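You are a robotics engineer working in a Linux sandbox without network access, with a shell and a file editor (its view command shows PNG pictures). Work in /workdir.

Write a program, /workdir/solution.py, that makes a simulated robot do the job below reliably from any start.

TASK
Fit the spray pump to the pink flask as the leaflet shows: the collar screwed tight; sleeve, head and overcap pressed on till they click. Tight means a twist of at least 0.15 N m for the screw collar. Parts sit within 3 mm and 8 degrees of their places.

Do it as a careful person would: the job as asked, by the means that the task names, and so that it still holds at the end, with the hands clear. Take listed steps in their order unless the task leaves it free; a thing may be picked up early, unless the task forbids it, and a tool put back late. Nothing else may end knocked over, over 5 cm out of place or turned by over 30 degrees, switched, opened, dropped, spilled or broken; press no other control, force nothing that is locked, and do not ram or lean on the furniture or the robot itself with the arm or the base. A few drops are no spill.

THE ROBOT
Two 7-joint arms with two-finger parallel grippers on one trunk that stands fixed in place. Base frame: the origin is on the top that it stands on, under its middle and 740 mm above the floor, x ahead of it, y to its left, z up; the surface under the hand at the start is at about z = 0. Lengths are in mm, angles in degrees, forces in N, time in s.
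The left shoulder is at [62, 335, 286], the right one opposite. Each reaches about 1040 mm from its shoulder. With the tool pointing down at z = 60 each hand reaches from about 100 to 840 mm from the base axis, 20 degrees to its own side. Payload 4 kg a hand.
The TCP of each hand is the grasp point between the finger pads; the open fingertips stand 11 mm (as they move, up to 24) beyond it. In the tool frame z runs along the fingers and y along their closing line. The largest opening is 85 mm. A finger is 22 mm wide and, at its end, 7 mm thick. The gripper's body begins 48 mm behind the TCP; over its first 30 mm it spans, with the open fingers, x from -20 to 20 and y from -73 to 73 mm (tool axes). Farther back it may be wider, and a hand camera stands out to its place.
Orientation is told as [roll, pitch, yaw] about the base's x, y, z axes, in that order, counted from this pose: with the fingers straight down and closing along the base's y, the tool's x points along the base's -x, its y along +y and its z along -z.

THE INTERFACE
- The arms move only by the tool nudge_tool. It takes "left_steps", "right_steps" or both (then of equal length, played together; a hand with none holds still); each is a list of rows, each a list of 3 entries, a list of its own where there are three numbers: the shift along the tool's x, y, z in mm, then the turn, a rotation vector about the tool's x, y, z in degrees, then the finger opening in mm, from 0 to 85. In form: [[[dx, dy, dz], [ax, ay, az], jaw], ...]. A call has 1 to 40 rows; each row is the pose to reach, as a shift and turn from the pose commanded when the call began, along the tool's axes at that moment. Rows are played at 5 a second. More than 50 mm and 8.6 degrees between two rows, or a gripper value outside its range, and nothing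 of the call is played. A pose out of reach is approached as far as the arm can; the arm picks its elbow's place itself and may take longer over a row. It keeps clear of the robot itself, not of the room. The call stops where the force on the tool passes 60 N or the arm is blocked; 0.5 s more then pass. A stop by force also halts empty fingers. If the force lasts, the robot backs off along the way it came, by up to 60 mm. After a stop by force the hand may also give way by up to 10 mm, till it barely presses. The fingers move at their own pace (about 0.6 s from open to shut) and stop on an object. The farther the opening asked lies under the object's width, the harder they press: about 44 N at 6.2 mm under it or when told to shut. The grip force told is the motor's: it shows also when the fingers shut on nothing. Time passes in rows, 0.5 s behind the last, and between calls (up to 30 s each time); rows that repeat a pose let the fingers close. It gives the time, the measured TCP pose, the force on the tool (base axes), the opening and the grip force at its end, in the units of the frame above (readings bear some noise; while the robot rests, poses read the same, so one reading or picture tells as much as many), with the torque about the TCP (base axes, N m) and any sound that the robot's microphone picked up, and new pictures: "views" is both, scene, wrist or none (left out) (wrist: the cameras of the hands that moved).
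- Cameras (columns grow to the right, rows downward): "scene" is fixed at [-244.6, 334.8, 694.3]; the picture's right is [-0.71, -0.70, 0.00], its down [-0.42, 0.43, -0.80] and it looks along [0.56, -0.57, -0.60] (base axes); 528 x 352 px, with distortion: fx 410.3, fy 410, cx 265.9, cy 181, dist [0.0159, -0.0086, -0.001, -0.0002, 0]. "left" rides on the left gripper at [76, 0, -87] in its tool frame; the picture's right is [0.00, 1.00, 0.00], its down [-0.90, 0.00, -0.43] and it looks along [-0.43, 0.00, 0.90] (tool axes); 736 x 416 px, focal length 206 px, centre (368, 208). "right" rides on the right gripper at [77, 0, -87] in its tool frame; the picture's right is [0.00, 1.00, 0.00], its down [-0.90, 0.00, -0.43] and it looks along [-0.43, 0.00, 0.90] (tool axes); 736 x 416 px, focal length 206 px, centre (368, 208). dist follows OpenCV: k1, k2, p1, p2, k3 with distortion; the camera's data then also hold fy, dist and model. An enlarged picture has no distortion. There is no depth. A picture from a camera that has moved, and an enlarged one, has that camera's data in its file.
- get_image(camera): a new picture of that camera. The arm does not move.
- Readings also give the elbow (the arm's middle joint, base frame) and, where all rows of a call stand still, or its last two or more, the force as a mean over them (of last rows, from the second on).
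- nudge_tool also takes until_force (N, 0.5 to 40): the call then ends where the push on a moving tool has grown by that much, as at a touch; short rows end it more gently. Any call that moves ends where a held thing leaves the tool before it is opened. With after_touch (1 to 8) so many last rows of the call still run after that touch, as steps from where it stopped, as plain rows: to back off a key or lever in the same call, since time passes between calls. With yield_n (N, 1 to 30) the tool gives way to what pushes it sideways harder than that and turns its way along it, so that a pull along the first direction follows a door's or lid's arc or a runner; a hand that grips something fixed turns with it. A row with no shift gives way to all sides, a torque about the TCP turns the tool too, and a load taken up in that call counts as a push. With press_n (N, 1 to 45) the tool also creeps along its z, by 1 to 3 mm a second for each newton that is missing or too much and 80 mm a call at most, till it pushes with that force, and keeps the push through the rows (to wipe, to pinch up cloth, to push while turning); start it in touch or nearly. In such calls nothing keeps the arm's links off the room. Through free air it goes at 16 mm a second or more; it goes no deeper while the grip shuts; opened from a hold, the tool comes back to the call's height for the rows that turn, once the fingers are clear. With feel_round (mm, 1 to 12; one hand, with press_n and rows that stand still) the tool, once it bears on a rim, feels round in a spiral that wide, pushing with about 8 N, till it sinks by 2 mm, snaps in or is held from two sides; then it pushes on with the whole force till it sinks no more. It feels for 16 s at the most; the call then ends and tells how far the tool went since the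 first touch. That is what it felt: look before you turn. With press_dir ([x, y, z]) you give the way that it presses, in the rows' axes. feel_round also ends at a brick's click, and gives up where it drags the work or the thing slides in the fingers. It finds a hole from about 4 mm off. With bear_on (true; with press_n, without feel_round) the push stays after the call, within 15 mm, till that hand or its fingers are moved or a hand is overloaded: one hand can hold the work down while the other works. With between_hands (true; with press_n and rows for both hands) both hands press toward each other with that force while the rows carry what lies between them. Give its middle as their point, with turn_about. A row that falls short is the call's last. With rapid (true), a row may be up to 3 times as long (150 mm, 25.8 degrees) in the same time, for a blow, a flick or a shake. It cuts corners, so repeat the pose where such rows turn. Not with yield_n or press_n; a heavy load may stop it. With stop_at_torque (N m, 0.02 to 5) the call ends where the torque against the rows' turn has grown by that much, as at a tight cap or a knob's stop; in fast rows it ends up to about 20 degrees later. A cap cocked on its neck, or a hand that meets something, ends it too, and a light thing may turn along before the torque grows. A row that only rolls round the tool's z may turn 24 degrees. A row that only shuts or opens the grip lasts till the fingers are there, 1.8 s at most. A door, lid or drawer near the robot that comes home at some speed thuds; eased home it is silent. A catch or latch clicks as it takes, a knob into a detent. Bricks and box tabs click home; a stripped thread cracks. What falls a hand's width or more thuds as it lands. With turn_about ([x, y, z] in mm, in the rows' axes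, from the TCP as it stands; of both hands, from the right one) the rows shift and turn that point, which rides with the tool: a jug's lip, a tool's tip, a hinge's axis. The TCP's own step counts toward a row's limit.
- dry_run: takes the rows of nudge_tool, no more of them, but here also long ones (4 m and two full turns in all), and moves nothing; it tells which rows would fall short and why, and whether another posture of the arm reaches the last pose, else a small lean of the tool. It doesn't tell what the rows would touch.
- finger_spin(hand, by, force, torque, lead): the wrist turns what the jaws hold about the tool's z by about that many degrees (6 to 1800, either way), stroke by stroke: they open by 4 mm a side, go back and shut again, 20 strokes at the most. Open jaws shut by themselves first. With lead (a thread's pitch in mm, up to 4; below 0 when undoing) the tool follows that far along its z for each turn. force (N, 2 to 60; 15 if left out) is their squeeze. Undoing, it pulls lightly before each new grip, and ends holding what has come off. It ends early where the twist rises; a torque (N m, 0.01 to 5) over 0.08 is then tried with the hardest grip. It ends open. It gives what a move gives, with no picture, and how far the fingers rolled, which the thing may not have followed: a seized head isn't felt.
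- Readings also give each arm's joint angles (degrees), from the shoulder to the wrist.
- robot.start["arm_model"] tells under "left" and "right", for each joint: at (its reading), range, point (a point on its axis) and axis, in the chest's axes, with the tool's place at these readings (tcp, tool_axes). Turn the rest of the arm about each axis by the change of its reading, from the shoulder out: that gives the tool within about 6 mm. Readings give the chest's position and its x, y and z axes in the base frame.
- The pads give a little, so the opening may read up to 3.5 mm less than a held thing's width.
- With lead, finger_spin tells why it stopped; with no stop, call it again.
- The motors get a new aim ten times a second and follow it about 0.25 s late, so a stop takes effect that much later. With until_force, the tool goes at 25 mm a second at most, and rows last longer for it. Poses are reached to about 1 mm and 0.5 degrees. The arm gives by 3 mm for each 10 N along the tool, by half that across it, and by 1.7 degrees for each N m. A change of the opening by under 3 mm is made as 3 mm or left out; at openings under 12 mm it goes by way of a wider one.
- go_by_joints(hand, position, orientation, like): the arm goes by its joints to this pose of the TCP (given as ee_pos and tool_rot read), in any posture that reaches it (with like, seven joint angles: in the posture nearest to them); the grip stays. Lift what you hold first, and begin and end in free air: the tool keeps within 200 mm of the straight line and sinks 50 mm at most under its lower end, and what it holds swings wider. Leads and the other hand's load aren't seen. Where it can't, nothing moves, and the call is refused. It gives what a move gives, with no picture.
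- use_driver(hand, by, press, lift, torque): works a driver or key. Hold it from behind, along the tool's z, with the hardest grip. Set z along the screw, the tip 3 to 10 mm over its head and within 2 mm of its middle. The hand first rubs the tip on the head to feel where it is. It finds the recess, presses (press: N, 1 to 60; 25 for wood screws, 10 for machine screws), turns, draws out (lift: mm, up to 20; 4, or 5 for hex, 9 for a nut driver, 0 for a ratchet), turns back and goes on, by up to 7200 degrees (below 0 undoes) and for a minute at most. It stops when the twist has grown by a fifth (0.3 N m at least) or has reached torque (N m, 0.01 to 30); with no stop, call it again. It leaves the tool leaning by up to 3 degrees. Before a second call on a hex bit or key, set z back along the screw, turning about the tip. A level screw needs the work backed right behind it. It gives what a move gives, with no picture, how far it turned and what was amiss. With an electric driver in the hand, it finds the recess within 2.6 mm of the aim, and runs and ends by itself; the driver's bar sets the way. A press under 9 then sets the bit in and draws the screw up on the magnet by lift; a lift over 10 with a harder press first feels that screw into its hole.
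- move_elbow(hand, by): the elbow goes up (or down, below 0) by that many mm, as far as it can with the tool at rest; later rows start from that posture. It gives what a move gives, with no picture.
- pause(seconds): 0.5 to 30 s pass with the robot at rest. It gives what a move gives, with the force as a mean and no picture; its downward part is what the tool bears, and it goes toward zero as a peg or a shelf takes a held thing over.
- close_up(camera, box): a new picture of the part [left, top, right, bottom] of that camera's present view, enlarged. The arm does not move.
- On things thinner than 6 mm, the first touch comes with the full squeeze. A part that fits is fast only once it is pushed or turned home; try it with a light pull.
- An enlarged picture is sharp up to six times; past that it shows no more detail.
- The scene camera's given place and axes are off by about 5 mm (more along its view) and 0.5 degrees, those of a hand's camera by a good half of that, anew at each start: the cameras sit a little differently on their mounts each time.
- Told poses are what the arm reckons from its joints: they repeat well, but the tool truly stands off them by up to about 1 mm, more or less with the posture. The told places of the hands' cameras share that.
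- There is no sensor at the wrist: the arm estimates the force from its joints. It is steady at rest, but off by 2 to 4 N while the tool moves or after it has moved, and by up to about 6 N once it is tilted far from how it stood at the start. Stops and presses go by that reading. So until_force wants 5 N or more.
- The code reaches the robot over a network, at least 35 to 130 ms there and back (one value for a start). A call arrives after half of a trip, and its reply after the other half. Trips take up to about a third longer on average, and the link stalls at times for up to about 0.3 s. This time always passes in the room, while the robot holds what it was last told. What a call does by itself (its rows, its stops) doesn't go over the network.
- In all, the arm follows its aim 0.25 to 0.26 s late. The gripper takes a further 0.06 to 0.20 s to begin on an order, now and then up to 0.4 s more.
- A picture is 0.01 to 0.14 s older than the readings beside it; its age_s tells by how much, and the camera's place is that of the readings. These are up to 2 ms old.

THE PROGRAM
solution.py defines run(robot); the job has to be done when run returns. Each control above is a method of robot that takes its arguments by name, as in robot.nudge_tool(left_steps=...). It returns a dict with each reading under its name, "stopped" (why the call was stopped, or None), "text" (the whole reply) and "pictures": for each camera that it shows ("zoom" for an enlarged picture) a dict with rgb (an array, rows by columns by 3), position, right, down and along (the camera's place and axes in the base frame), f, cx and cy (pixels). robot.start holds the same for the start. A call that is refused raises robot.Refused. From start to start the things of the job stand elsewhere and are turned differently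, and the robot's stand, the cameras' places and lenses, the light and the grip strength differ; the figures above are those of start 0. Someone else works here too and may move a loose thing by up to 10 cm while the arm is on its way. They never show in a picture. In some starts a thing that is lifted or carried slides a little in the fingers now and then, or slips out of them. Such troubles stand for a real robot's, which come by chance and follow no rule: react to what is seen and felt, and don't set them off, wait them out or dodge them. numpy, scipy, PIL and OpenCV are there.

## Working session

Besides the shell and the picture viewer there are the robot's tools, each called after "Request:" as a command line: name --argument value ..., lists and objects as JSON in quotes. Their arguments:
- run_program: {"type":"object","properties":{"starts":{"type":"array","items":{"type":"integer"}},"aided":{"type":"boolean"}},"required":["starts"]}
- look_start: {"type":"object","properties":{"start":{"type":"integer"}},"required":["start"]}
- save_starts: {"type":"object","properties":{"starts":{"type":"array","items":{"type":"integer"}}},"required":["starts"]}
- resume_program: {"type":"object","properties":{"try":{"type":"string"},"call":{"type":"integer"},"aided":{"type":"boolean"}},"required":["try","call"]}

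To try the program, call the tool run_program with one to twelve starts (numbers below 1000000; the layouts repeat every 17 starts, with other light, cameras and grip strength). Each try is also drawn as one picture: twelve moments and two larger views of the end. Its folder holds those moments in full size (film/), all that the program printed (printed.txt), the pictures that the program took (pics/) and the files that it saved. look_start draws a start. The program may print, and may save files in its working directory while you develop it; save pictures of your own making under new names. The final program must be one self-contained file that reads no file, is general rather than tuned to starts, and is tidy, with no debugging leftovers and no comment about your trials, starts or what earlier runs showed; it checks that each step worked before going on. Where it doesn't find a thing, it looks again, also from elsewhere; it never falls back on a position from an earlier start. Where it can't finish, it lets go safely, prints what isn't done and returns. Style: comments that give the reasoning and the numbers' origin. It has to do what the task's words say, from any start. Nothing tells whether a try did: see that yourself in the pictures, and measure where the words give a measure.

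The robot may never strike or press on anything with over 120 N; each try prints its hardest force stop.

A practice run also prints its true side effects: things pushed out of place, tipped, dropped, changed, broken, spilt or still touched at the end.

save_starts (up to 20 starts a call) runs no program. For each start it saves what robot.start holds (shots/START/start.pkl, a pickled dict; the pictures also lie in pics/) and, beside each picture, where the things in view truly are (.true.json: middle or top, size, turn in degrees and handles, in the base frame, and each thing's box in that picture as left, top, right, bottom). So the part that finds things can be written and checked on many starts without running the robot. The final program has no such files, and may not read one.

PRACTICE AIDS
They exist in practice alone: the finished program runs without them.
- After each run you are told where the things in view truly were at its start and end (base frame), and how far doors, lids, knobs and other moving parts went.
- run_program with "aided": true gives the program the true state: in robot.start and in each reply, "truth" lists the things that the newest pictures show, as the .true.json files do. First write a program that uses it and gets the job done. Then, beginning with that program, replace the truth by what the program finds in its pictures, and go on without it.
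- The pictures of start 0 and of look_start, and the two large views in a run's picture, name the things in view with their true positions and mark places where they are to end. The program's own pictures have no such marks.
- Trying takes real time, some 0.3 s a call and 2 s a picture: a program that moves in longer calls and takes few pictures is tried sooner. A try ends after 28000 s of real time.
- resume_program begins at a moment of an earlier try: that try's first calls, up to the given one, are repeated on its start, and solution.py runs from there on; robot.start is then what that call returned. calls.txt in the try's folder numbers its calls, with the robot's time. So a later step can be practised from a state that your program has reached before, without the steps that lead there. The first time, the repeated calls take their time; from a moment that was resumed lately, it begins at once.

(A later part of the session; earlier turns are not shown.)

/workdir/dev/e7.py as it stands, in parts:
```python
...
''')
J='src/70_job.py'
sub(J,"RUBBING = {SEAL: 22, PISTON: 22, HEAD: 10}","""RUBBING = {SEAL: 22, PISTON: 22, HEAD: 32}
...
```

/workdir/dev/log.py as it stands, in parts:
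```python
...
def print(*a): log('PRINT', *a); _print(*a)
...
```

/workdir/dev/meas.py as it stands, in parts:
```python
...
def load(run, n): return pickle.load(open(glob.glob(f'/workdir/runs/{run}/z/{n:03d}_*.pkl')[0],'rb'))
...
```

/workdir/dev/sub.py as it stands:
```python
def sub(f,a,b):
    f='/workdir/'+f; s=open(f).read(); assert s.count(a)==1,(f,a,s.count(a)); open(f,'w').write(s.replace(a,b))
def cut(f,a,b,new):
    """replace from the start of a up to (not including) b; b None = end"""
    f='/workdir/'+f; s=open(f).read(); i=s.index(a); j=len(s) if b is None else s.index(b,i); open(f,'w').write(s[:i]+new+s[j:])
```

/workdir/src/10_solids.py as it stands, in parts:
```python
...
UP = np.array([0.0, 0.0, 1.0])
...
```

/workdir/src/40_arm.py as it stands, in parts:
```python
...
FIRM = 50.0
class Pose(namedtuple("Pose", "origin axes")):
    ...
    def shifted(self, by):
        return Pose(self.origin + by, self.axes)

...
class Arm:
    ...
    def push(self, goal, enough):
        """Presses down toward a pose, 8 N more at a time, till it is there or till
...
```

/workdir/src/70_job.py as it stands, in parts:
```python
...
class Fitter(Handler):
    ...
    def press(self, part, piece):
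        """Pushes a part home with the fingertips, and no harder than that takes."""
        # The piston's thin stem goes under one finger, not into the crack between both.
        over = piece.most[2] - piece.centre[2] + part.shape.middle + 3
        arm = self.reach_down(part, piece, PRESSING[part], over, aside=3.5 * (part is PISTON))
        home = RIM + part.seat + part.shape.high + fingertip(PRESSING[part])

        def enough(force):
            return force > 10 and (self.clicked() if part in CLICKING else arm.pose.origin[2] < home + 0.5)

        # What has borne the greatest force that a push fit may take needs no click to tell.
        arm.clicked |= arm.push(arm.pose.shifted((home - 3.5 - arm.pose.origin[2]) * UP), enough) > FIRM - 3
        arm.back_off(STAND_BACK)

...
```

Request:
run_program --starts '[3,4,6,7,8,10,11,12,13,16]' --aided true

```text
start 3: the program ran to its end; ended at 1191 s after 863 calls; force stops 0; side effects: none; picture: runs/027_start3/film.png
truly, at the start (base frame, mm): neck seal middle [276.0, 174.0, 5.0], turned -76.0 degrees; pump body middle [360.0, 375.0, 54.0], turned -107.0 degrees; pump spring middle [374.0, 272.0, 3.0], turned -53.0 degrees; pump piston middle [319.0, 242.0, 30.0], turned -107.0 degrees; screw collar middle [247.0, -146.0, 13.0], turned 54.0 degrees; collar sleeve middle [424.0, -194.0, 11.0], turned -171.0 degrees; spray head middle [430.0, -14.0, 7.0], turned 78.0 degrees; spray overcap middle [276.0, -14.0, 21.0], turned 139.0 degrees; square spray flask middle [350.0, 50.0, 58.0], turned -90.0 degrees; closure holder middle [340.0, -170.0, 9.0], turned -90.0 degrees; leaflet middle [580.0, 71.0, 133.0], turned -98.0 degrees; pump holder middle [339.0, 309.0, 41.0], turned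 -107.0 degrees
truly, at the end (base frame, mm): neck seal middle [351.0, 51.0, 105.0], turned -91.0 degrees; pump body middle [351.0, 51.0, 66.0], turned -146.0 degrees; pump piston middle [351.0, 51.0, 118.0], turned -126.0 degrees; screw collar middle [351.0, 51.0, 107.0], turned -110.0 degrees; collar sleeve middle [351.0, 51.0, 106.0], turned -128.0 degrees; spray head middle [351.0, 51.0, 131.0], turned 90.0 degrees; spray overcap middle [276.0, -14.0, 21.0], turned 139.0 degrees; pump holder middle [339.0, 308.0, 41.0], turned -107.0 degrees; leaflet middle [580.0, 71.0, 133.0], turned -98.0 degrees; closure holder middle [340.0, -170.0, 9.0], turned -90.0 degrees
Stopped, as the head does not go home. Not fitted: head, overcap.

start 4: the program ran to its end; ended at 1246 s after 881 calls; force stops 0; side effects: none; picture: runs/027_start4/film.png
truly, at the start (base frame, mm): neck seal middle [370.0, 267.0, 5.0], turned 78.0 degrees; pump body middle [207.0, 300.0, 54.0], turned -74.0 degrees; pump spring middle [330.0, 294.0, 9.0], turned -178.0 degrees; pump piston middle [244.0, 167.0, 30.0], turned -74.0 degrees; screw collar middle [221.0, 80.0, 13.0], turned 73.0 degrees; collar sleeve middle [232.0, -293.0, 11.0], turned 112.0 degrees; spray head middle [341.0, 55.0, 7.0], turned -102.0 degrees; spray overcap middle [360.0, -150.0, 21.0], turned 70.0 degrees; square spray flask middle [300.0, 0.0, 58.0], turned -90.0 degrees; leaflet middle [546.0, 104.0, 133.0], turned -95.0 degrees; pump holder middle [225.0, 234.0, 41.0], turned -74.0 degrees; closure holder middle [290.0, -220.0, 9.0], turned -90.0 degrees
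truly, at the end (base frame, mm): neck seal middle [300.0, 0.0, 105.0], turned 33.0 degrees; pump spring middle [300.0, -1.0, 95.0], turned 153.0 degrees; pump piston middle [300.0, -1.0, 118.0], turned -92.0 degrees; screw collar middle [300.0, 0.0, 107.0], turned -132.0 degrees; collar sleeve middle [300.0, 0.0, 106.0], turned 150.0 degrees; spray head middle [300.0, -1.0, 131.0], turned 158.0 degrees; spray overcap middle [360.0, -150.0, 21.0], turned 70.0 degrees; leaflet middle [546.0, 104.0, 133.0], turned -95.0 degrees; closure holder middle [290.0, -220.0, 9.0], turned -90.0 degrees
Trying again, as the head has been moved.
Stopped, as the head does not go home. Not fitted: head, overcap.

start 6: the program ran to its end; ended at 1389 s after 942 calls; force stops 0; side effects: none; picture: runs/027_start6/film.png
truly, at the start (base frame, mm): neck seal middle [217.0, -10.0, 5.0], turned -89.0 degrees; pump body middle [116.0, 53.0, 54.0], turned -77.0 degrees; pump spring middle [194.0, 120.0, 9.0], turned -30.0 degrees; pump piston middle [146.0, -82.0, 30.0], turned -77.0 degrees; screw collar middle [188.0, -206.0, 13.0], turned 122.0 degrees; collar sleeve middle [163.0, -273.0, 11.0], turned 159.0 degrees; spray head middle [328.0, 13.0, 7.0], turned 14.0 degrees; spray overcap middle [323.0, -350.0, 21.0], turned -151.0 degrees; leaflet middle [490.0, -6.0, 133.0], turned -85.0 degrees; closure holder middle [240.0, -320.0, 9.0], turned -90.0 degrees; square spray flask middle [250.0, -100.0, 58.0], turned -90.0 degrees
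truly, at the end (base frame, mm): neck seal middle [250.0, -100.0, 105.0], turned -112.0 degrees; pump piston middle [249.0, -99.0, 118.0], turned -69.0 degrees; screw collar middle [250.0, -99.0, 107.0], turned -61.0 degrees; collar sleeve middle [250.0, -99.0, 106.0], turned 179.0 degrees; spray head middle [249.0, -99.0, 131.0], turned 0.0 degrees; spray overcap middle [323.0, -350.0, 21.0], turned -151.0 degrees
Trying again, as the right hand did not get where it should (stopped in row 9 (right hand): the held thing left the tool; the commanded pose is now the measured one).
Trying again, as there is no way to take the spring.
Stopped, as the head does not go home. Not fitted: head, overcap.

start 7: the program ran to its end; ended at 1497 s after 1054 calls; force stops 0; side effects: none; picture: runs/027_start7/film.png
truly, at the start (base frame, mm): neck seal middle [577.0, 37.0, 5.0], turned 99.0 degrees; pump body middle [875.0, -22.0, 54.0], turned -174.0 degrees; pump spring middle [692.0, -55.0, 9.0], turned -24.0 degrees; pump piston middle [738.0, -37.0, 30.0], turned -174.0 degrees; screw collar middle [715.0, 51.0, 13.0], turned -129.0 degrees; collar sleeve middle [524.0, -108.0, 11.0], turned -102.0 degrees; spray head middle [526.0, -12.0, 7.0], turned -124.0 degrees; spray overcap middle [291.0, -110.0, 21.0], turned -158.0 degrees; leaflet middle [587.0, -255.0, 133.0], turned 176.0 degrees; closure holder middle [380.0, -40.0, 9.0], turned -180.0 degrees; square spray flask middle [600.0, -50.0, 58.0], turned 180.0 degrees
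truly, at the end (base frame, mm): neck seal middle [601.0, -49.0, 105.0], turned 84.0 degrees; pump piston middle [600.0, -50.0, 118.0], turned -178.0 degrees; screw collar middle [600.0, -50.0, 107.0], turned 40.0 degrees; collar sleeve middle [600.0, -50.0, 106.0], turned -83.0 degrees; spray head middle [600.0, -50.0, 131.0], turned 138.0 degrees; spray overcap middle [291.0, -110.0, 21.0], turned -158.0 degrees; leaflet middle [587.0, -255.0, 133.0], turned 176.0 degrees
Trying again, as the seal has been moved.
Stopped, as the head does not go home. Not fitted: head, overcap.

start 8: the program ran to its end; ended at 1473 s after 942 calls; force stops 0; side effects: none; picture: runs/027_start8/film.png
truly, at the start (base frame, mm): neck seal middle [350.0, 291.0, 5.0], turned -102.0 degrees; pump body middle [271.0, 376.0, 54.0], turned -84.0 degrees; pump piston middle [285.0, 238.0, 30.0], turned -84.0 degrees; screw collar middle [221.0, -308.0, 13.0], turned -126.0 degrees; collar sleeve middle [368.0, 14.0, 11.0], turned 71.0 degrees; spray head middle [246.0, -196.0, 7.0], turned -146.0 degrees; spray overcap middle [218.0, -71.0, 21.0], turned -63.0 degrees; leaflet middle [591.0, 29.0, 133.0], turned -96.0 degrees; pump holder middle [278.0, 308.0, 41.0], turned -84.0 degrees; closure holder middle [290.0, -170.0, 9.0], turned -90.0 degrees; square spray flask middle [300.0, 50.0, 58.0], turned -90.0 degrees
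truly, at the end (base frame, mm): neck seal middle [300.0, 50.0, 105.0], turned -147.0 degrees; pump piston middle [301.0, 49.0, 118.0], turned 5.0 degrees; collar sleeve middle [300.0, 50.0, 106.0], turned 54.0 degrees; spray overcap middle [300.0, 50.0, 124.0], turned -33.0 degrees; pump holder middle [278.0, 308.0, 41.0], turned -84.0 degrees
Trying again, as it found no way there; nothing moved.
Trying again, as the overcap has been moved.

start 10: the program ran to its end; ended at 1308 s after 889 calls; force stops 0; side effects: none; picture: runs/027_start10/film.png
truly, at the start (base frame, mm): neck seal middle [320.0, 74.0, 5.0], turned 131.0 degrees; pump body middle [317.0, 301.0, 54.0], turned -90.0 degrees; pump spring middle [287.0, -141.0, 9.0], turned 36.0 degrees; pump piston middle [318.0, 162.0, 30.0], turned -90.0 degrees; screw collar middle [322.0, -66.0, 13.0], turned -99.0 degrees; collar sleeve middle [418.0, 17.0, 11.0], turned -93.0 degrees; spray head middle [325.0, -259.0, 7.0], turned -173.0 degrees; spray overcap middle [345.0, -388.0, 21.0], turned -139.0 degrees; square spray flask middle [350.0, 0.0, 58.0], turned -90.0 degrees; leaflet middle [623.0, -72.0, 133.0], turned -87.0 degrees; closure holder middle [363.0, -217.0, 9.0], turned -93.0 degrees; pump holder middle [317.0, 232.0, 41.0], turned -90.0 degrees
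truly, at the end (base frame, mm): neck seal middle [351.0, 1.0, 105.0], turned 74.0 degrees; pump body middle [350.0, 0.0, 66.0], turned -174.0 degrees; screw collar middle [350.0, 0.0, 107.0], turned 136.0 degrees; collar sleeve middle [350.0, 0.0, 106.0], turned -115.0 degrees; spray head middle [350.0, 0.0, 132.0], turned -92.0 degrees; spray overcap middle [350.0, 0.0, 124.0], turned -78.0 degrees; pump holder middle [317.0, 232.0, 41.0], turned -90.0 degrees; closure holder middle [363.0, -217.0, 9.0], turned -93.0 degrees; leaflet middle [623.0, -72.0, 133.0], turned -87.0 degrees
Trying again, as the left hand did not get where it should (stopped in row 9 (left hand): the held thing left the tool; the commanded pose is now the measured one).
Trying again, as there is no way to carry the part.

start 11: the program ran to its end; ended at 1622 s after 1013 calls; force stops 0; side effects: none; picture: runs/027_start11/film.png
truly, at the start (base frame, mm): neck seal middle [337.0, 322.0, 5.0], turned 33.0 degrees; pump body middle [218.0, 333.0, 54.0], turned -111.0 degrees; pump piston middle [169.0, 204.0, 30.0], turned -111.0 degrees; screw collar middle [233.0, 81.0, 13.0], turned 3.0 degrees; collar sleeve middle [202.0, -193.0, 11.0], turned -81.0 degrees; spray head middle [327.0, -9.0, 6.0], turned -90.0 degrees; spray overcap middle [381.0, -181.0, 21.0], turned 74.0 degrees; square spray flask middle [300.0, 50.0, 58.0], turned -90.0 degrees; leaflet middle [559.0, 26.0, 133.0], turned -98.0 degrees; pump holder middle [194.0, 269.0, 41.0], turned -111.0 degrees; closure holder middle [250.0, -195.0, 9.0], turned -115.0 degrees
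truly, at the end (base frame, mm): neck seal middle [300.0, 50.0, 105.0], turned -33.0 degrees; pump body middle [300.0, 50.0, 66.0], turned -4.0 degrees; screw collar middle [300.0, 50.0, 107.0], turned -150.0 degrees; collar sleeve middle [300.0, 50.0, 106.0], turned -106.0 degrees; spray overcap middle [300.0, 50.0, 124.0], turned 109.0 degrees
Trying again, as the fingers did not close on the seal.
Trying again, as the left hand did not get where it should (stopped in row 10 (left hand): the held thing left the tool; the commanded pose is now the measured one).
Trying again, as the left hand did not get where it should (stopped in row 9 (left hand): the held thing left the tool; the commanded pose is now the measured one).
Trying again, as the head has slipped out of the fingers.

start 12: the program ran to its end; ended at 1183 s after 790 calls; force stops 0; side effects: none; picture: runs/027_start12/film.png
truly, at the start (base frame, mm): neck seal middle [423.0, 7.0, 5.0], turned -148.0 degrees; pump body middle [394.0, 350.0, 54.0], turned -127.0 degrees; pump spring middle [251.0, -23.0, 9.0], turned -84.0 degrees; screw collar middle [337.0, -254.0, 14.0], turned 105.0 degrees; collar sleeve middle [416.0, 56.0, 11.0], turned -68.0 degrees; spray head middle [252.0, -264.0, 7.0], turned 161.0 degrees; spray overcap middle [356.0, -54.0, 18.0], turned -6.0 degrees; leaflet middle [615.0, 20.0, 133.0], turned -83.0 degrees; square spray flask middle [350.0, 50.0, 58.0], turned -90.0 degrees; closure holder middle [367.0, -184.0, 9.0], turned -70.0 degrees; pump holder middle [352.0, 296.0, 41.0], turned -127.0 degrees
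truly, at the end (base frame, mm): neck seal middle [351.0, 49.0, 105.0], turned -143.0 degrees; pump body middle [351.0, 49.0, 66.0], turned 179.0 degrees; screw collar middle [350.0, 50.0, 107.0], turned 58.0 degrees; collar sleeve middle [350.0, 50.0, 106.0], turned -73.0 degrees; spray overcap middle [350.0, 50.0, 124.0], turned -93.0 degrees; pump holder middle [352.0, 296.0, 41.0], turned -127.0 degrees; closure holder middle [367.0, -184.0, 9.0], turned -70.0 degrees
Trying again, as there is no place to look from.

start 13: the program ran to its end; ended at 1802 s after 1259 calls; force stops 0; side effects: none; picture: runs/027_start13/film.png
truly, at the start (base frame, mm): neck seal middle [375.0, 268.0, 5.0], turned 45.0 degrees; pump body middle [233.0, 327.0, 54.0], turned -91.0 degrees; pump spring middle [192.0, 95.0, 9.0], turned 156.0 degrees; pump piston middle [230.0, 189.0, 30.0], turned -91.0 degrees; screw collar middle [193.0, -175.0, 13.0], turned 24.0 degrees; collar sleeve middle [353.0, 61.0, 11.0], turned -102.0 degrees; spray head middle [362.0, 133.0, 7.0], turned -85.0 degrees; spray overcap middle [315.0, -336.0, 21.0], turned 155.0 degrees; leaflet middle [514.0, -77.0, 133.0], turned -96.0 degrees; square spray flask middle [300.0, 50.0, 58.0], turned -90.0 degrees; pump holder middle [232.0, 259.0, 41.0], turned -91.0 degrees; closure holder middle [290.0, -170.0, 9.0], turned -90.0 degrees
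truly, at the end (base frame, mm): neck seal middle [300.0, 51.0, 105.0], turned 7.0 degrees; pump body middle [300.0, 50.0, 66.0], turned -141.0 degrees; pump spring middle [301.0, 51.0, 95.0], turned 131.0 degrees; pump piston middle [301.0, 51.0, 118.0], turned -105.0 degrees; screw collar middle [300.0, 50.0, 107.0], turned -138.0 degrees; collar sleeve middle [300.0, 50.0, 106.0], turned -174.0 degrees; spray head middle [301.0, 51.0, 132.0], turned -89.0 degrees; spray overcap middle [300.0, 50.0, 124.0], turned -140.0 degrees; leaflet middle [514.0, -77.0, 133.0], turned -96.0 degrees; pump holder middle [232.0, 259.0, 41.0], turned -91.0 degrees
Trying again, as the piston does not go on.
Trying again, as the piston does not go on.
Trying again, as the piston does not go on.
Trying again, as the piston does not go on.

start 16: the program ran to its end; ended at 1287 s after 940 calls; force stops 0; side effects: none; picture: runs/027_start16/film.png
truly, at the start (base frame, mm): neck seal middle [215.0, 176.0, 5.0], turned -170.0 degrees; pump body middle [350.0, 322.0, 54.0], turned -104.0 degrees; pump spring middle [239.0, 371.0, 9.0], turned -75.0 degrees; pump piston middle [316.0, 188.0, 30.0], turned -104.0 degrees; screw collar middle [373.0, 19.0, 13.0], turned 64.0 degrees; collar sleeve middle [321.0, -115.0, 17.0], turned -20.0 degrees; spray overcap middle [240.0, -32.0, 21.0], turned -135.0 degrees; leaflet middle [577.0, 11.0, 133.0], turned -84.0 degrees; pump holder middle [333.0, 255.0, 41.0], turned -104.0 degrees; square spray flask middle [300.0, 50.0, 58.0], turned -90.0 degrees; closure holder middle [330.0, -204.0, 9.0], turned -113.0 degrees
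truly, at the end (base frame, mm): pump body middle [300.0, 51.0, 66.0], turned -159.0 degrees; pump piston middle [300.0, 51.0, 118.0], turned -116.0 degrees; screw collar middle [300.0, 51.0, 107.0], turned -134.0 degrees; collar sleeve middle [300.0, 51.0, 106.0], turned -82.0 degrees; spray head middle [300.0, 51.0, 131.0], turned -126.0 degrees; spray overcap middle [240.0, -32.0, 21.0], turned -135.0 degrees; pump holder middle [333.0, 255.0, 41.0], turned -104.0 degrees; closure holder middle [330.0, -204.0, 9.0], turned -113.0 degrees
Trying again, as the piston does not go on.
Stopped, as the head does not go home. Not fitted: head, overcap.
```

```bash
cd /workdir; for s in 3 7; do t=$(grep "install sleeve" runs/027_start$s/log.txt | awk '{print $1}'); W=170 dev/L 027_start$s $((t+40)) 99999 | head -34; echo; done
```

```text
 868 [570] align right head [-0 0 1.] -> ([349.71 49.93 148.34] t0.2 y50) now([349.9 48.1 170.4] t0.4 y50) held<[0.61 0.49 26.09] ax[0 -0 -1.]> T[350, 49, 152] tilt0 z[14
 879 [579] slip right -> 0.00 
 880 [580] [350.2 50.3 157.7] F[-0.4 0.1 9.8]
 881 [581] [350.4 50.3 157.2] F[-0.3 0.3 11.6]
 882 [582] [349.2 51 155.9] F[-0.9 -0.2 13.6]
 883 [583] [350.3 50.8 155.1] F[-1.2 0.1 15.5]
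 884 [584] [350.6 49.8 152.9] F[-0.4 -0.5 16.9]
 885 [585] [349.9 50.8 151.5] F[0.2 0 17.6]
 886 [586] [349.9 50.8 151 ] F[0 0.1 20.2]
 887 [587] [350.2 51.3 149.8] F[-0.7 0.3 22.3]
 888 [588] [349.9 50.4 148.7] F[0.3 0.9 23.1]
 889 [589] [349.5 49.6 149.1] F[-0.3 0.6 16.9]
 889 [589] insert right head ([349.71 49.93 148.34] t0.2 y50) -> True at[349.5 49.6 149.1] F[-0.3 0.6 16.9] T[349, 50, 132] tilt0 z[125, 139] yaw92.0 
 899 [597] inspect head -> <[350.13 49.36 127.38] ax[0 0 1.]> T[349, 50, 134] tilt0 z[127, 141] yaw92.0 
 910 [606] reach_down head <[350.13 49.36 127.38] ax[0 0 1.]> 0 17.02 -> right T[349, 50, 134] tilt0 z[127, 141] yaw92.0 
 911 [607] [350.1 49.8 166.5] F[-0.7 -0.9 1.1]
 912 [608] [350.1 50 165.1] F[-1.2 -1.4 3.7]
 913 [609] [350.3 50.3 165.1] F[-1.5 -1.7 7.1]
 914 [610] [350.1 50.9 164.8] F[-1.7 -1.6 11.4]
 915 [611] [350.6 50.9 164.3] F[-1.5 -1.2 14.8]
 916 [612] [350.5 50.9 163.7] F[-1.5 -1.2 17.2]
 917 [613] [350.6 51 163.2] F[-1.4 -1 19.4]
 918 [614] ! nudge_tool heard: snap
 918 [614] [350 50.1 158 ] F[-2.5 -1.3 15.4]
 919 [615] [350.2 49.3 159.5] F[-2.9 -1.5 10.7]
 921 [616] press head <[350.13 49.36 127.38] ax[0 0 1.]> -> None T[351, 51, 131] tilt5 z[123, 139] yaw91.0 
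 926 [622] inspect head -> <[351.21 50.14 124.07] ax[0.08 0.02 1 ]> T[351, 51, 131] tilt5 z[123, 139] yaw91.0 
 932 [628] inspect head -> <[351.05 50.24 123.92] ax[0.08 0.02 1 ]> T[351, 51, 131] tilt5 z[123, 139] yaw91.0 
 948 [641] reach_down head <[351.05 50.24 123.92] ax[0.08 0.02 1 ]> 0 17.51 -> right T[351, 51, 131] tilt5 z[123, 139] yaw91.0 
 949 [642] [351.4 51 162.6] F[0.3 -0.2 1.9]
 950 [643] [351.5 51 161.3] F[-0.6 -0.1 3.7]
 951 [644] [351.1 51.3 160.6] F[-1.3 -0.6 7.1]
 952 [645] [351.5 50.8 159.8] F[-1.4 -0.8 10.2]
 953 [646] [352.2 50.9 159.6] F[-1.9 -0.7 12.6]

 1125 [738] take head G(right held<[-0.78 0 26.47] ax[0 0 -1.]> spin42 open23) -> None w12.5 ([526 -12.1 64 ] t0.4 y132) T[526, -12, 45] tilt0 z[38, 52] yaw-123.0 
 1130 [740] carry right [108] 21.00 -> ([600.3 -49.68 149.4 ] t0.4 y30) 
 1143 [749] align right head [0 -0 1.] -> ([602.38 -50.08 149.09] t0.3 y30) now([600 -50 170.6] t0.6 y30) held<[-1.24 -0.12 26.27] ax[0 -0 -1.]> T[599, -50, 151] tilt0 z[
 1155 [758] slip right -> 0.00 
 1156 [759] [602.3 -49.4 158.6] F[1.2 -0.7 1.5]
 1157 [760] [602.9 -49.2 157.4] F[1.4 0.5 3.7]
 1158 [761] [602.8 -48.9 156.8] F[1.5 -0.2 5.5]
 1159 [762] [603.3 -49.8 156.4] F[1.5 0.6 8 ]
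 1160 [763] [603 -49.9 155.5] F[1.4 0.7 10.5]
 1161 [764] [603.2 -49.3 154.8] F[0.1 1.8 12.3]
 1162 [765] [602.6 -49.9 153.4] F[-0.2 0.9 12.7]
 1163 [766] [602.6 -49.6 151.9] F[-0.2 1.4 12.8]
 1164 [767] [602.7 -49.6 150.2] F[0.5 2.3 14.6]
 1165 [768] [603 -49.8 150.1] F[0.1 1.7 16.4]
 1166 [769] [603.4 -49.9 149.9] F[-0.5 1.3 17.8]
 1167 [770] [603.2 -50 148.8] F[1.2 2 18.6]
 1168 [771] [601.8 -50.8 149.2] F[1.4 0.9 13 ]
 1168 [771] insert right head ([602.38 -50.08 149.09] t0.3 y30) -> True at[601.8 -50.8 149.2] F[1.4 0.9 13 ] T[600, -51, 132] tilt0 z[125, 139] yaw140.0 
 1179 [779] inspect head -> <[601.04 -50.61 128.45] ax[-0.01 -0.01 1 ]> T[600, -51, 135] tilt0 z[128, 142] yaw140.0 
 1194 [790] reach_down head <[601.04 -50.61 128.45] ax[-0.01 -0.01 1 ]> 0 17.10 -> right T[600, -51, 135] tilt0 z[128, 142] yaw140.0 
 1195 [791] [600 -50.9 167.7] F[1.5 -0.3 -1.9]
 1196 [792] [600.4 -50.7 166 ] F[1.4 0.1 -0.3]
 1197 [793] [600.6 -50.5 165.9] F[0.8 -0.5 3.6]
 1198 [794] [600.8 -50.1 165.7] F[0.3 -0.3 6.3]
 1199 [795] [600.8 -50.2 165.4] F[0.4 0.2 8.5]
 1200 [796] [601.5 -50.5 164.7] F[-0.1 0.4 11.2]
 1201 [797] [601.2 -50.4 164.2] F[0.4 0.4 13.4]
 1202 [798] [601 -49.8 163.5] F[0.5 0.2 15.7]
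 1203 [799] [601.2 -50.1 163 ] F[0.8 1.2 17.4]
 1204 [800] [600.9 -50 162.3] F[1.8 1.8 17.9]
 1205 [801] [600.9 -49.9 161.9] F[1.4 1.8 19.4]
 1206 [802] ! nudge_tool heard: snap
 1206 [802] [600 -51.7 157.1] F[-0.8 1.9 19.9]
 1207 [803] [599.5 -51.7 157.4] F[1.4 3.2 10.8]
```

```bash
cd /workdir/dev && cat > e9.py <<'EOF'
from sub import *
sub('src/70_job.py','''        # What has borne the greatest force that a push fit may take needs no click to tell.
        arm.clicked |= arm.push(arm.pose.shifted((home - 3.5 - arm.pose.origin[2]) * UP), enough) > FIRM - 3
''','''        # The head first works the pump through its stroke of 4 mm.
        if arm.push(arm.pose.shifted((home - 5 - arm.pose.origin[2]) * UP), enough) > FIRM - 3:
            # What has borne the most that a push fit may take needs no click to tell.
            arm.clicked = True
''')
EOF
python3 e9.py; cd ..; t=$(grep "install spring" runs/027_start13/log.txt | awk '{print $1}'); W=200 dev/L 027_start13 $t $((t+260)) 'dry_run|recognise|colour|sharpen|rehome|fit_in' | head -32; echo;  t=$(grep "install spring" runs/027_start16/log.txt | awk '{print $1}'); W=200 dev/L 027_start16 $t $((t+160)) 'dry_run|recognise|colour|sharpen|rehome|fit_in' | head -16
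```

```text
 388 [267] bore [31.37 32.56 71.37 135.3 160.66] 240.46853637695312 0.5009671179883946
 388 [267] install spring -> None T[300, 50, 95] tilt0 z[86, 104] cpu6
 399 [275] examine piston [226.72 190.97 23 ] -> <[229.25 189.52 16 ] ax[-0 -0 1.]> T[230, 189, 30] tilt0 z[16, 44] 
 430 [293] take piston G(right held<[0 0 38.17] ax[0 0 -1.]> spin342 open17) -> None w4.1 ([230.5 190 91.8] t0.5 y72) T[231, 190, 67] tilt1 z[53, 81] 
 433 [295] carry right [108] 19.60 -> ([299.57 50.85 142.7 ] t0.5 y60) 
 442 [304] align right piston [0 0 1.] -> ([299.32 51.27 142.26] t0.7 y60) now([299.1 50.8 162.1] t0.3 y60) held<[-0.46 0.34 38.03] ax[0 0.01 -1 ]> T[299, 50, 138] tilt0 z[124, 152] 
 453 [312] slip right -> 2.25 
 453 [312] insert right piston ([299.32 51.27 142.26] t0.7 y60) -> False at[299.2 51.4 151.8] F[-1.9 0.8 -1.1] T[299, 51, 128] tilt1 z[114, 142] 
 464 [322] align right piston [0 0 1.] -> ([299.14 51.33 142.31] t1.0 y60) now([299.2 51.1 161.6] t0.3 y60) held<[-0.35 0.3 38.09] ax[0 0.02 -1 ]> T[299, 50, 137] tilt0 z[123, 152] 
 474 [330] slip right -> 2.48 
 474 [330] insert right piston ([299.14 51.33 142.31] t1.0 y60) -> False at[298.7 51.5 151.6] F[-0.4 0.6 -0.6] T[299, 51, 128] tilt1 z[114, 142] 
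 485 [340] align right piston [0 0 1.] -> ([299.38 51.42 142.52] t1.2 y60) now([299.4 51.2 162.3] t0.8 y60) held<[-0.62 0.12 38.3 ] ax[0 0.02 -1 ]> T[299, 50, 138] tilt1 z[124, 152] 
 493 [346] slip right -> 2.55 
 493 [346] insert right piston ([299.38 51.42 142.52] t1.2 y60) -> False at[299.3 51.2 151.5] F[-0.7 -0.5 -1.3] T[300, 50, 127] tilt2 z[113, 142] 
 503 [356] align right piston [0 0 1.] -> ([298.5 49.86 142.7 ] t4.3 y60) now([299.5 51.9 162.1] t1.2 y60) held<[-2.19 -0.29 37.9 ] ax[0.07 0.02 -1 ]> T[300, 51, 138] tilt1 z[124, 152] 
 514 [366] align right piston [0 0 1.] -> ([298.24 49.88 142.84] t4.4 y60) now([298.2 49.8 162.9] t3.9 y60) held<[-2.16 0.03 38.14] ax[0.07 0.03 -1 ]> T[299, 50, 139] tilt4 z[124, 153] 
 525 [374] slip right -> 4.81 
 525 [374] insert right piston ([298.24 49.88 142.84] t4.4 y60) -> False at[298.1 49.3 152 ] F[-0.1 0.4 0.1] T[300, 50, 128] tilt4 z[114, 142] 
 526 [375] PRINT Trying again, as the piston does not go on.
 532 [378] carry right [72] 45 RAISED Trouble('there is no way to carry the part')
 532 [378] set_down right piston [72] RAISED Trouble('there is no way to carry the part') T[458, -351, 375] tilt0 z[361, 389]
 537 [380] carry right [36] 45 -> ([327.8 200.96 38.19] t4.4 y70) 
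 546 [386] ! nudge_tool stopped in row 3 (right hand): the force on the tool changed by as much as was asked; the commanded pose now lies on the row's line, as far along as the tool got
 549 [388] set_down right piston [36] -> None T[330, 203, 14] tilt0 z[0, 28] 
 554 [390] withdraw piston -> None T[330, 203, 14] tilt0 z[0, 28] 
 562 [396] examine piston [329.17 201.71 12.5 ] -> <[328.91 203.52 0 ] ax[-0 -0 1.]> T[330, 203, 14] tilt0 z[0, 28] 
 593 [413] take piston G(right held<[0 0 38.17] ax[0 0 -1.]> spin336 open17) -> None w4.1 ([328.9 203.2 75.2] t0.1 y66) T[329, 203, 52] tilt0 z[38, 66] 
 596 [415] carry right [108] 19.60 -> ([300.27 50.07 142.5 ] t0.1 y60) 
 606 [424] align right piston [-0 0 1.] -> ([300.93 51.1 142.4 ] t0.5 y60) now([300 50.1 162.3] t0.1 y60) held<[-1.18 -0.38 38.2 ] ax[0 -0.01 -1 ]> T[300, 50, 139] tilt0 z[125, 153] 
 614 [431] slip right -> 2.76 
 614 [431] insert right piston ([300.93 51.1 142.4 ] t0.5 y60) -> False at[300.9 50.4 151 ] F[-0.1 0.9 -0.9] T[301, 50, 128] tilt1 z[114, 142] 
 628 [442] align right piston [-0 0 1.] -> ([301.22 51.16 142.42] t0.8 y60) now([300.8 51.1 162.1] t0.4 y60) held<[-1.3 -0.3 38.44] ax[0.01 -0.01 -1 ]> T[301, 51, 139] tilt1 z[125, 153] 

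 394 [273] bore [44.21 45.69 48.33 176.16 199.2 ] 254.96029663085938 0.5531914893617021
 394 [273] install spring -> None T[300, 51, 95] tilt0 z[86, 104] cpu6
 401 [279] examine piston [318.25 186.92 23 ] -> <[316.81 185.9 16 ] ax[-0 -0 1.]> T[316, 187, 30] tilt0 z[16, 44] 
 425 [295] take piston G(left held<[0 0 38.17] ax[0 0 -1.]> spin240 open17) -> None w4.0 ([316.1 184.7 91.4] t0.3 y-30) T[315, 186, 67] tilt1 z[53, 81] 
 428 [297] carry left [108] 19.60 -> ([299.06 49.86 143.1 ] t0.3 y-50) 
 438 [306] align left piston [-0 -0 1.] -> ([301.45 48.7 142.85] t0.5 y-50) now([298.8 50.4 163 ] t0.1 y-50) held<[-0.14 0.98 39.11] ax[-0.01 0 -1 ]> T[298, 52, 139] tilt0 z[125, 153] 
 443 [309] slip left -> 2.21 
 443 [309] insert left piston ([301.45 48.7 142.85] t0.5 y-50) -> False at[301.5 48.7 151.8] F[1.6 1.1 0.1] T[300, 50, 127] tilt1 z[113, 141] 
 457 [319] align left piston [-0 -0 1.] -> ([301.85 48.67 142.82] t0.8 y-50) now([301.8 48.7 162.2] t0.4 y-50) held<[-1.37 1.49 39.01] ax[-0.01 0.01 -1 ]> T[301, 50, 138] tilt1 z[124, 152] 
 463 [324] slip left -> 3.79 
 463 [324] insert left piston ([301.85 48.67 142.82] t0.8 y-50) -> False at[301.6 48.6 151.9] F[-0.3 0 -0.2] T[300, 50, 128] tilt1 z[113, 142] 
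 474 [334] align left piston [-0 -0 1.] -> ([301.97 48.64 142.95] t1.1 y-50) now([302.1 48.8 161.9] t0.7 y-50) held<[-1.36 1.25 39.32] ax[-0.02 0.01 -1 ]> T[301, 50, 137] tilt1 z[123, 151] 
 479 [337] slip left -> 3.37 
 479 [337] insert left piston ([301.97 48.64 142.95] t1.1 y-50) -> False at[301.7 48.7 152.2] F[0 -0.5 -0.4] T[300, 50, 128] tilt1 z[114, 142] 
 490 [347] align left piston [-0 -0 1.] -> ([300.8 50.1 143.01] t2.9 y-50) now([302.3 48.3 162 ] t0.7 y-50) held<[-1.99 0.8 39.31] ax[0.05 0.01 -1 ]> T[301, 50, 138] tilt1 z[124, 152] 
 504 [357] align left piston [-0 -0 1.] -> ([300.59 50.25 142.99] t2.5 y-50) now([300.5 50.3 163.6] t2.9 y-50) held<[-1.12 0.78 39.21] ax[0.04 0.02 -1 ]> T[300, 51, 139] tilt3 z[125, 153] 
```

```bash
cd /workdir && ls runs/027_start13/pics | sed -n '1,4p'; grep -n close_up runs/027_start13/calls.txt | awk '$1+0>=300 && $1+0<=335' | head; python3 - <<'EOF'
import glob,json
fs=sorted(glob.glob('/workdir/runs/027_start13/pics/*.json')); print(len(fs), fs[0], fs[-1]); print(json.load(open(fs[40])))
EOF
```

```text
000_left.json
000_left.png
000_right.json
000_right.png
301:301 439.2 s close_up
304:304 442.5 s close_up
312:312 452.9 s close_up
316:316 457.7 s close_up
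319:319 460.3 s close_up
322:322 463.7 s close_up
330:330 473.9 s close_up
334:334 478.9 s close_up
229 /workdir/runs/027_start13/pics/000_left.json /workdir/runs/027_start13/pics/993_zoom.json
{'position': [375.7, -83.0, 241.7], 'right': [0.498, -0.8673, 0.0016], 'down': [-0.7829, -0.4487, 0.4311], 'along': [-0.3731, -0.2159, -0.9024], 'f': 784.3, 'cx': 1404.5, 'cy': 606.8, 'age_s': 0.088}
```

```bash
cd /workdir && cat dev/build.sh && wc -l src/*.py && dev/build.sh dev/log.py && wc -l solution.py && ls runs | tail -30
```

```text
#!/bin/bash
# build.sh [extra dev files] -> solution.py
cd /workdir; cat src/*.py "$@" > solution.py; python3 -m py_compile solution.py && wc -l solution.py
    21 src/00_head.py
   274 src/10_solids.py
    98 src/20_things.py
   229 src/30_sight.py
   153 src/35_finding.py
   179 src/37_parts.py
   325 src/40_arm.py
    64 src/45_holds.py
   136 src/50_bench.py
   152 src/55_scout.py
   270 src/60_handling.py
   305 src/70_job.py
  2206 total
2321 solution.py
2321 solution.py
016_start32
016_start33
017_start15
017_start4
017_start9
018_start15
019_start0
019_start1
019_start11
019_start12
019_start2
019_start3
019_start5
019_start7
020_start0
021_start0
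022_start0
023_start11
024_start11
025_start11
027_start10
027_start11
027_start12
027_start13
027_start16
027_start3
027_start4
027_start6
027_start7
027_start8
```

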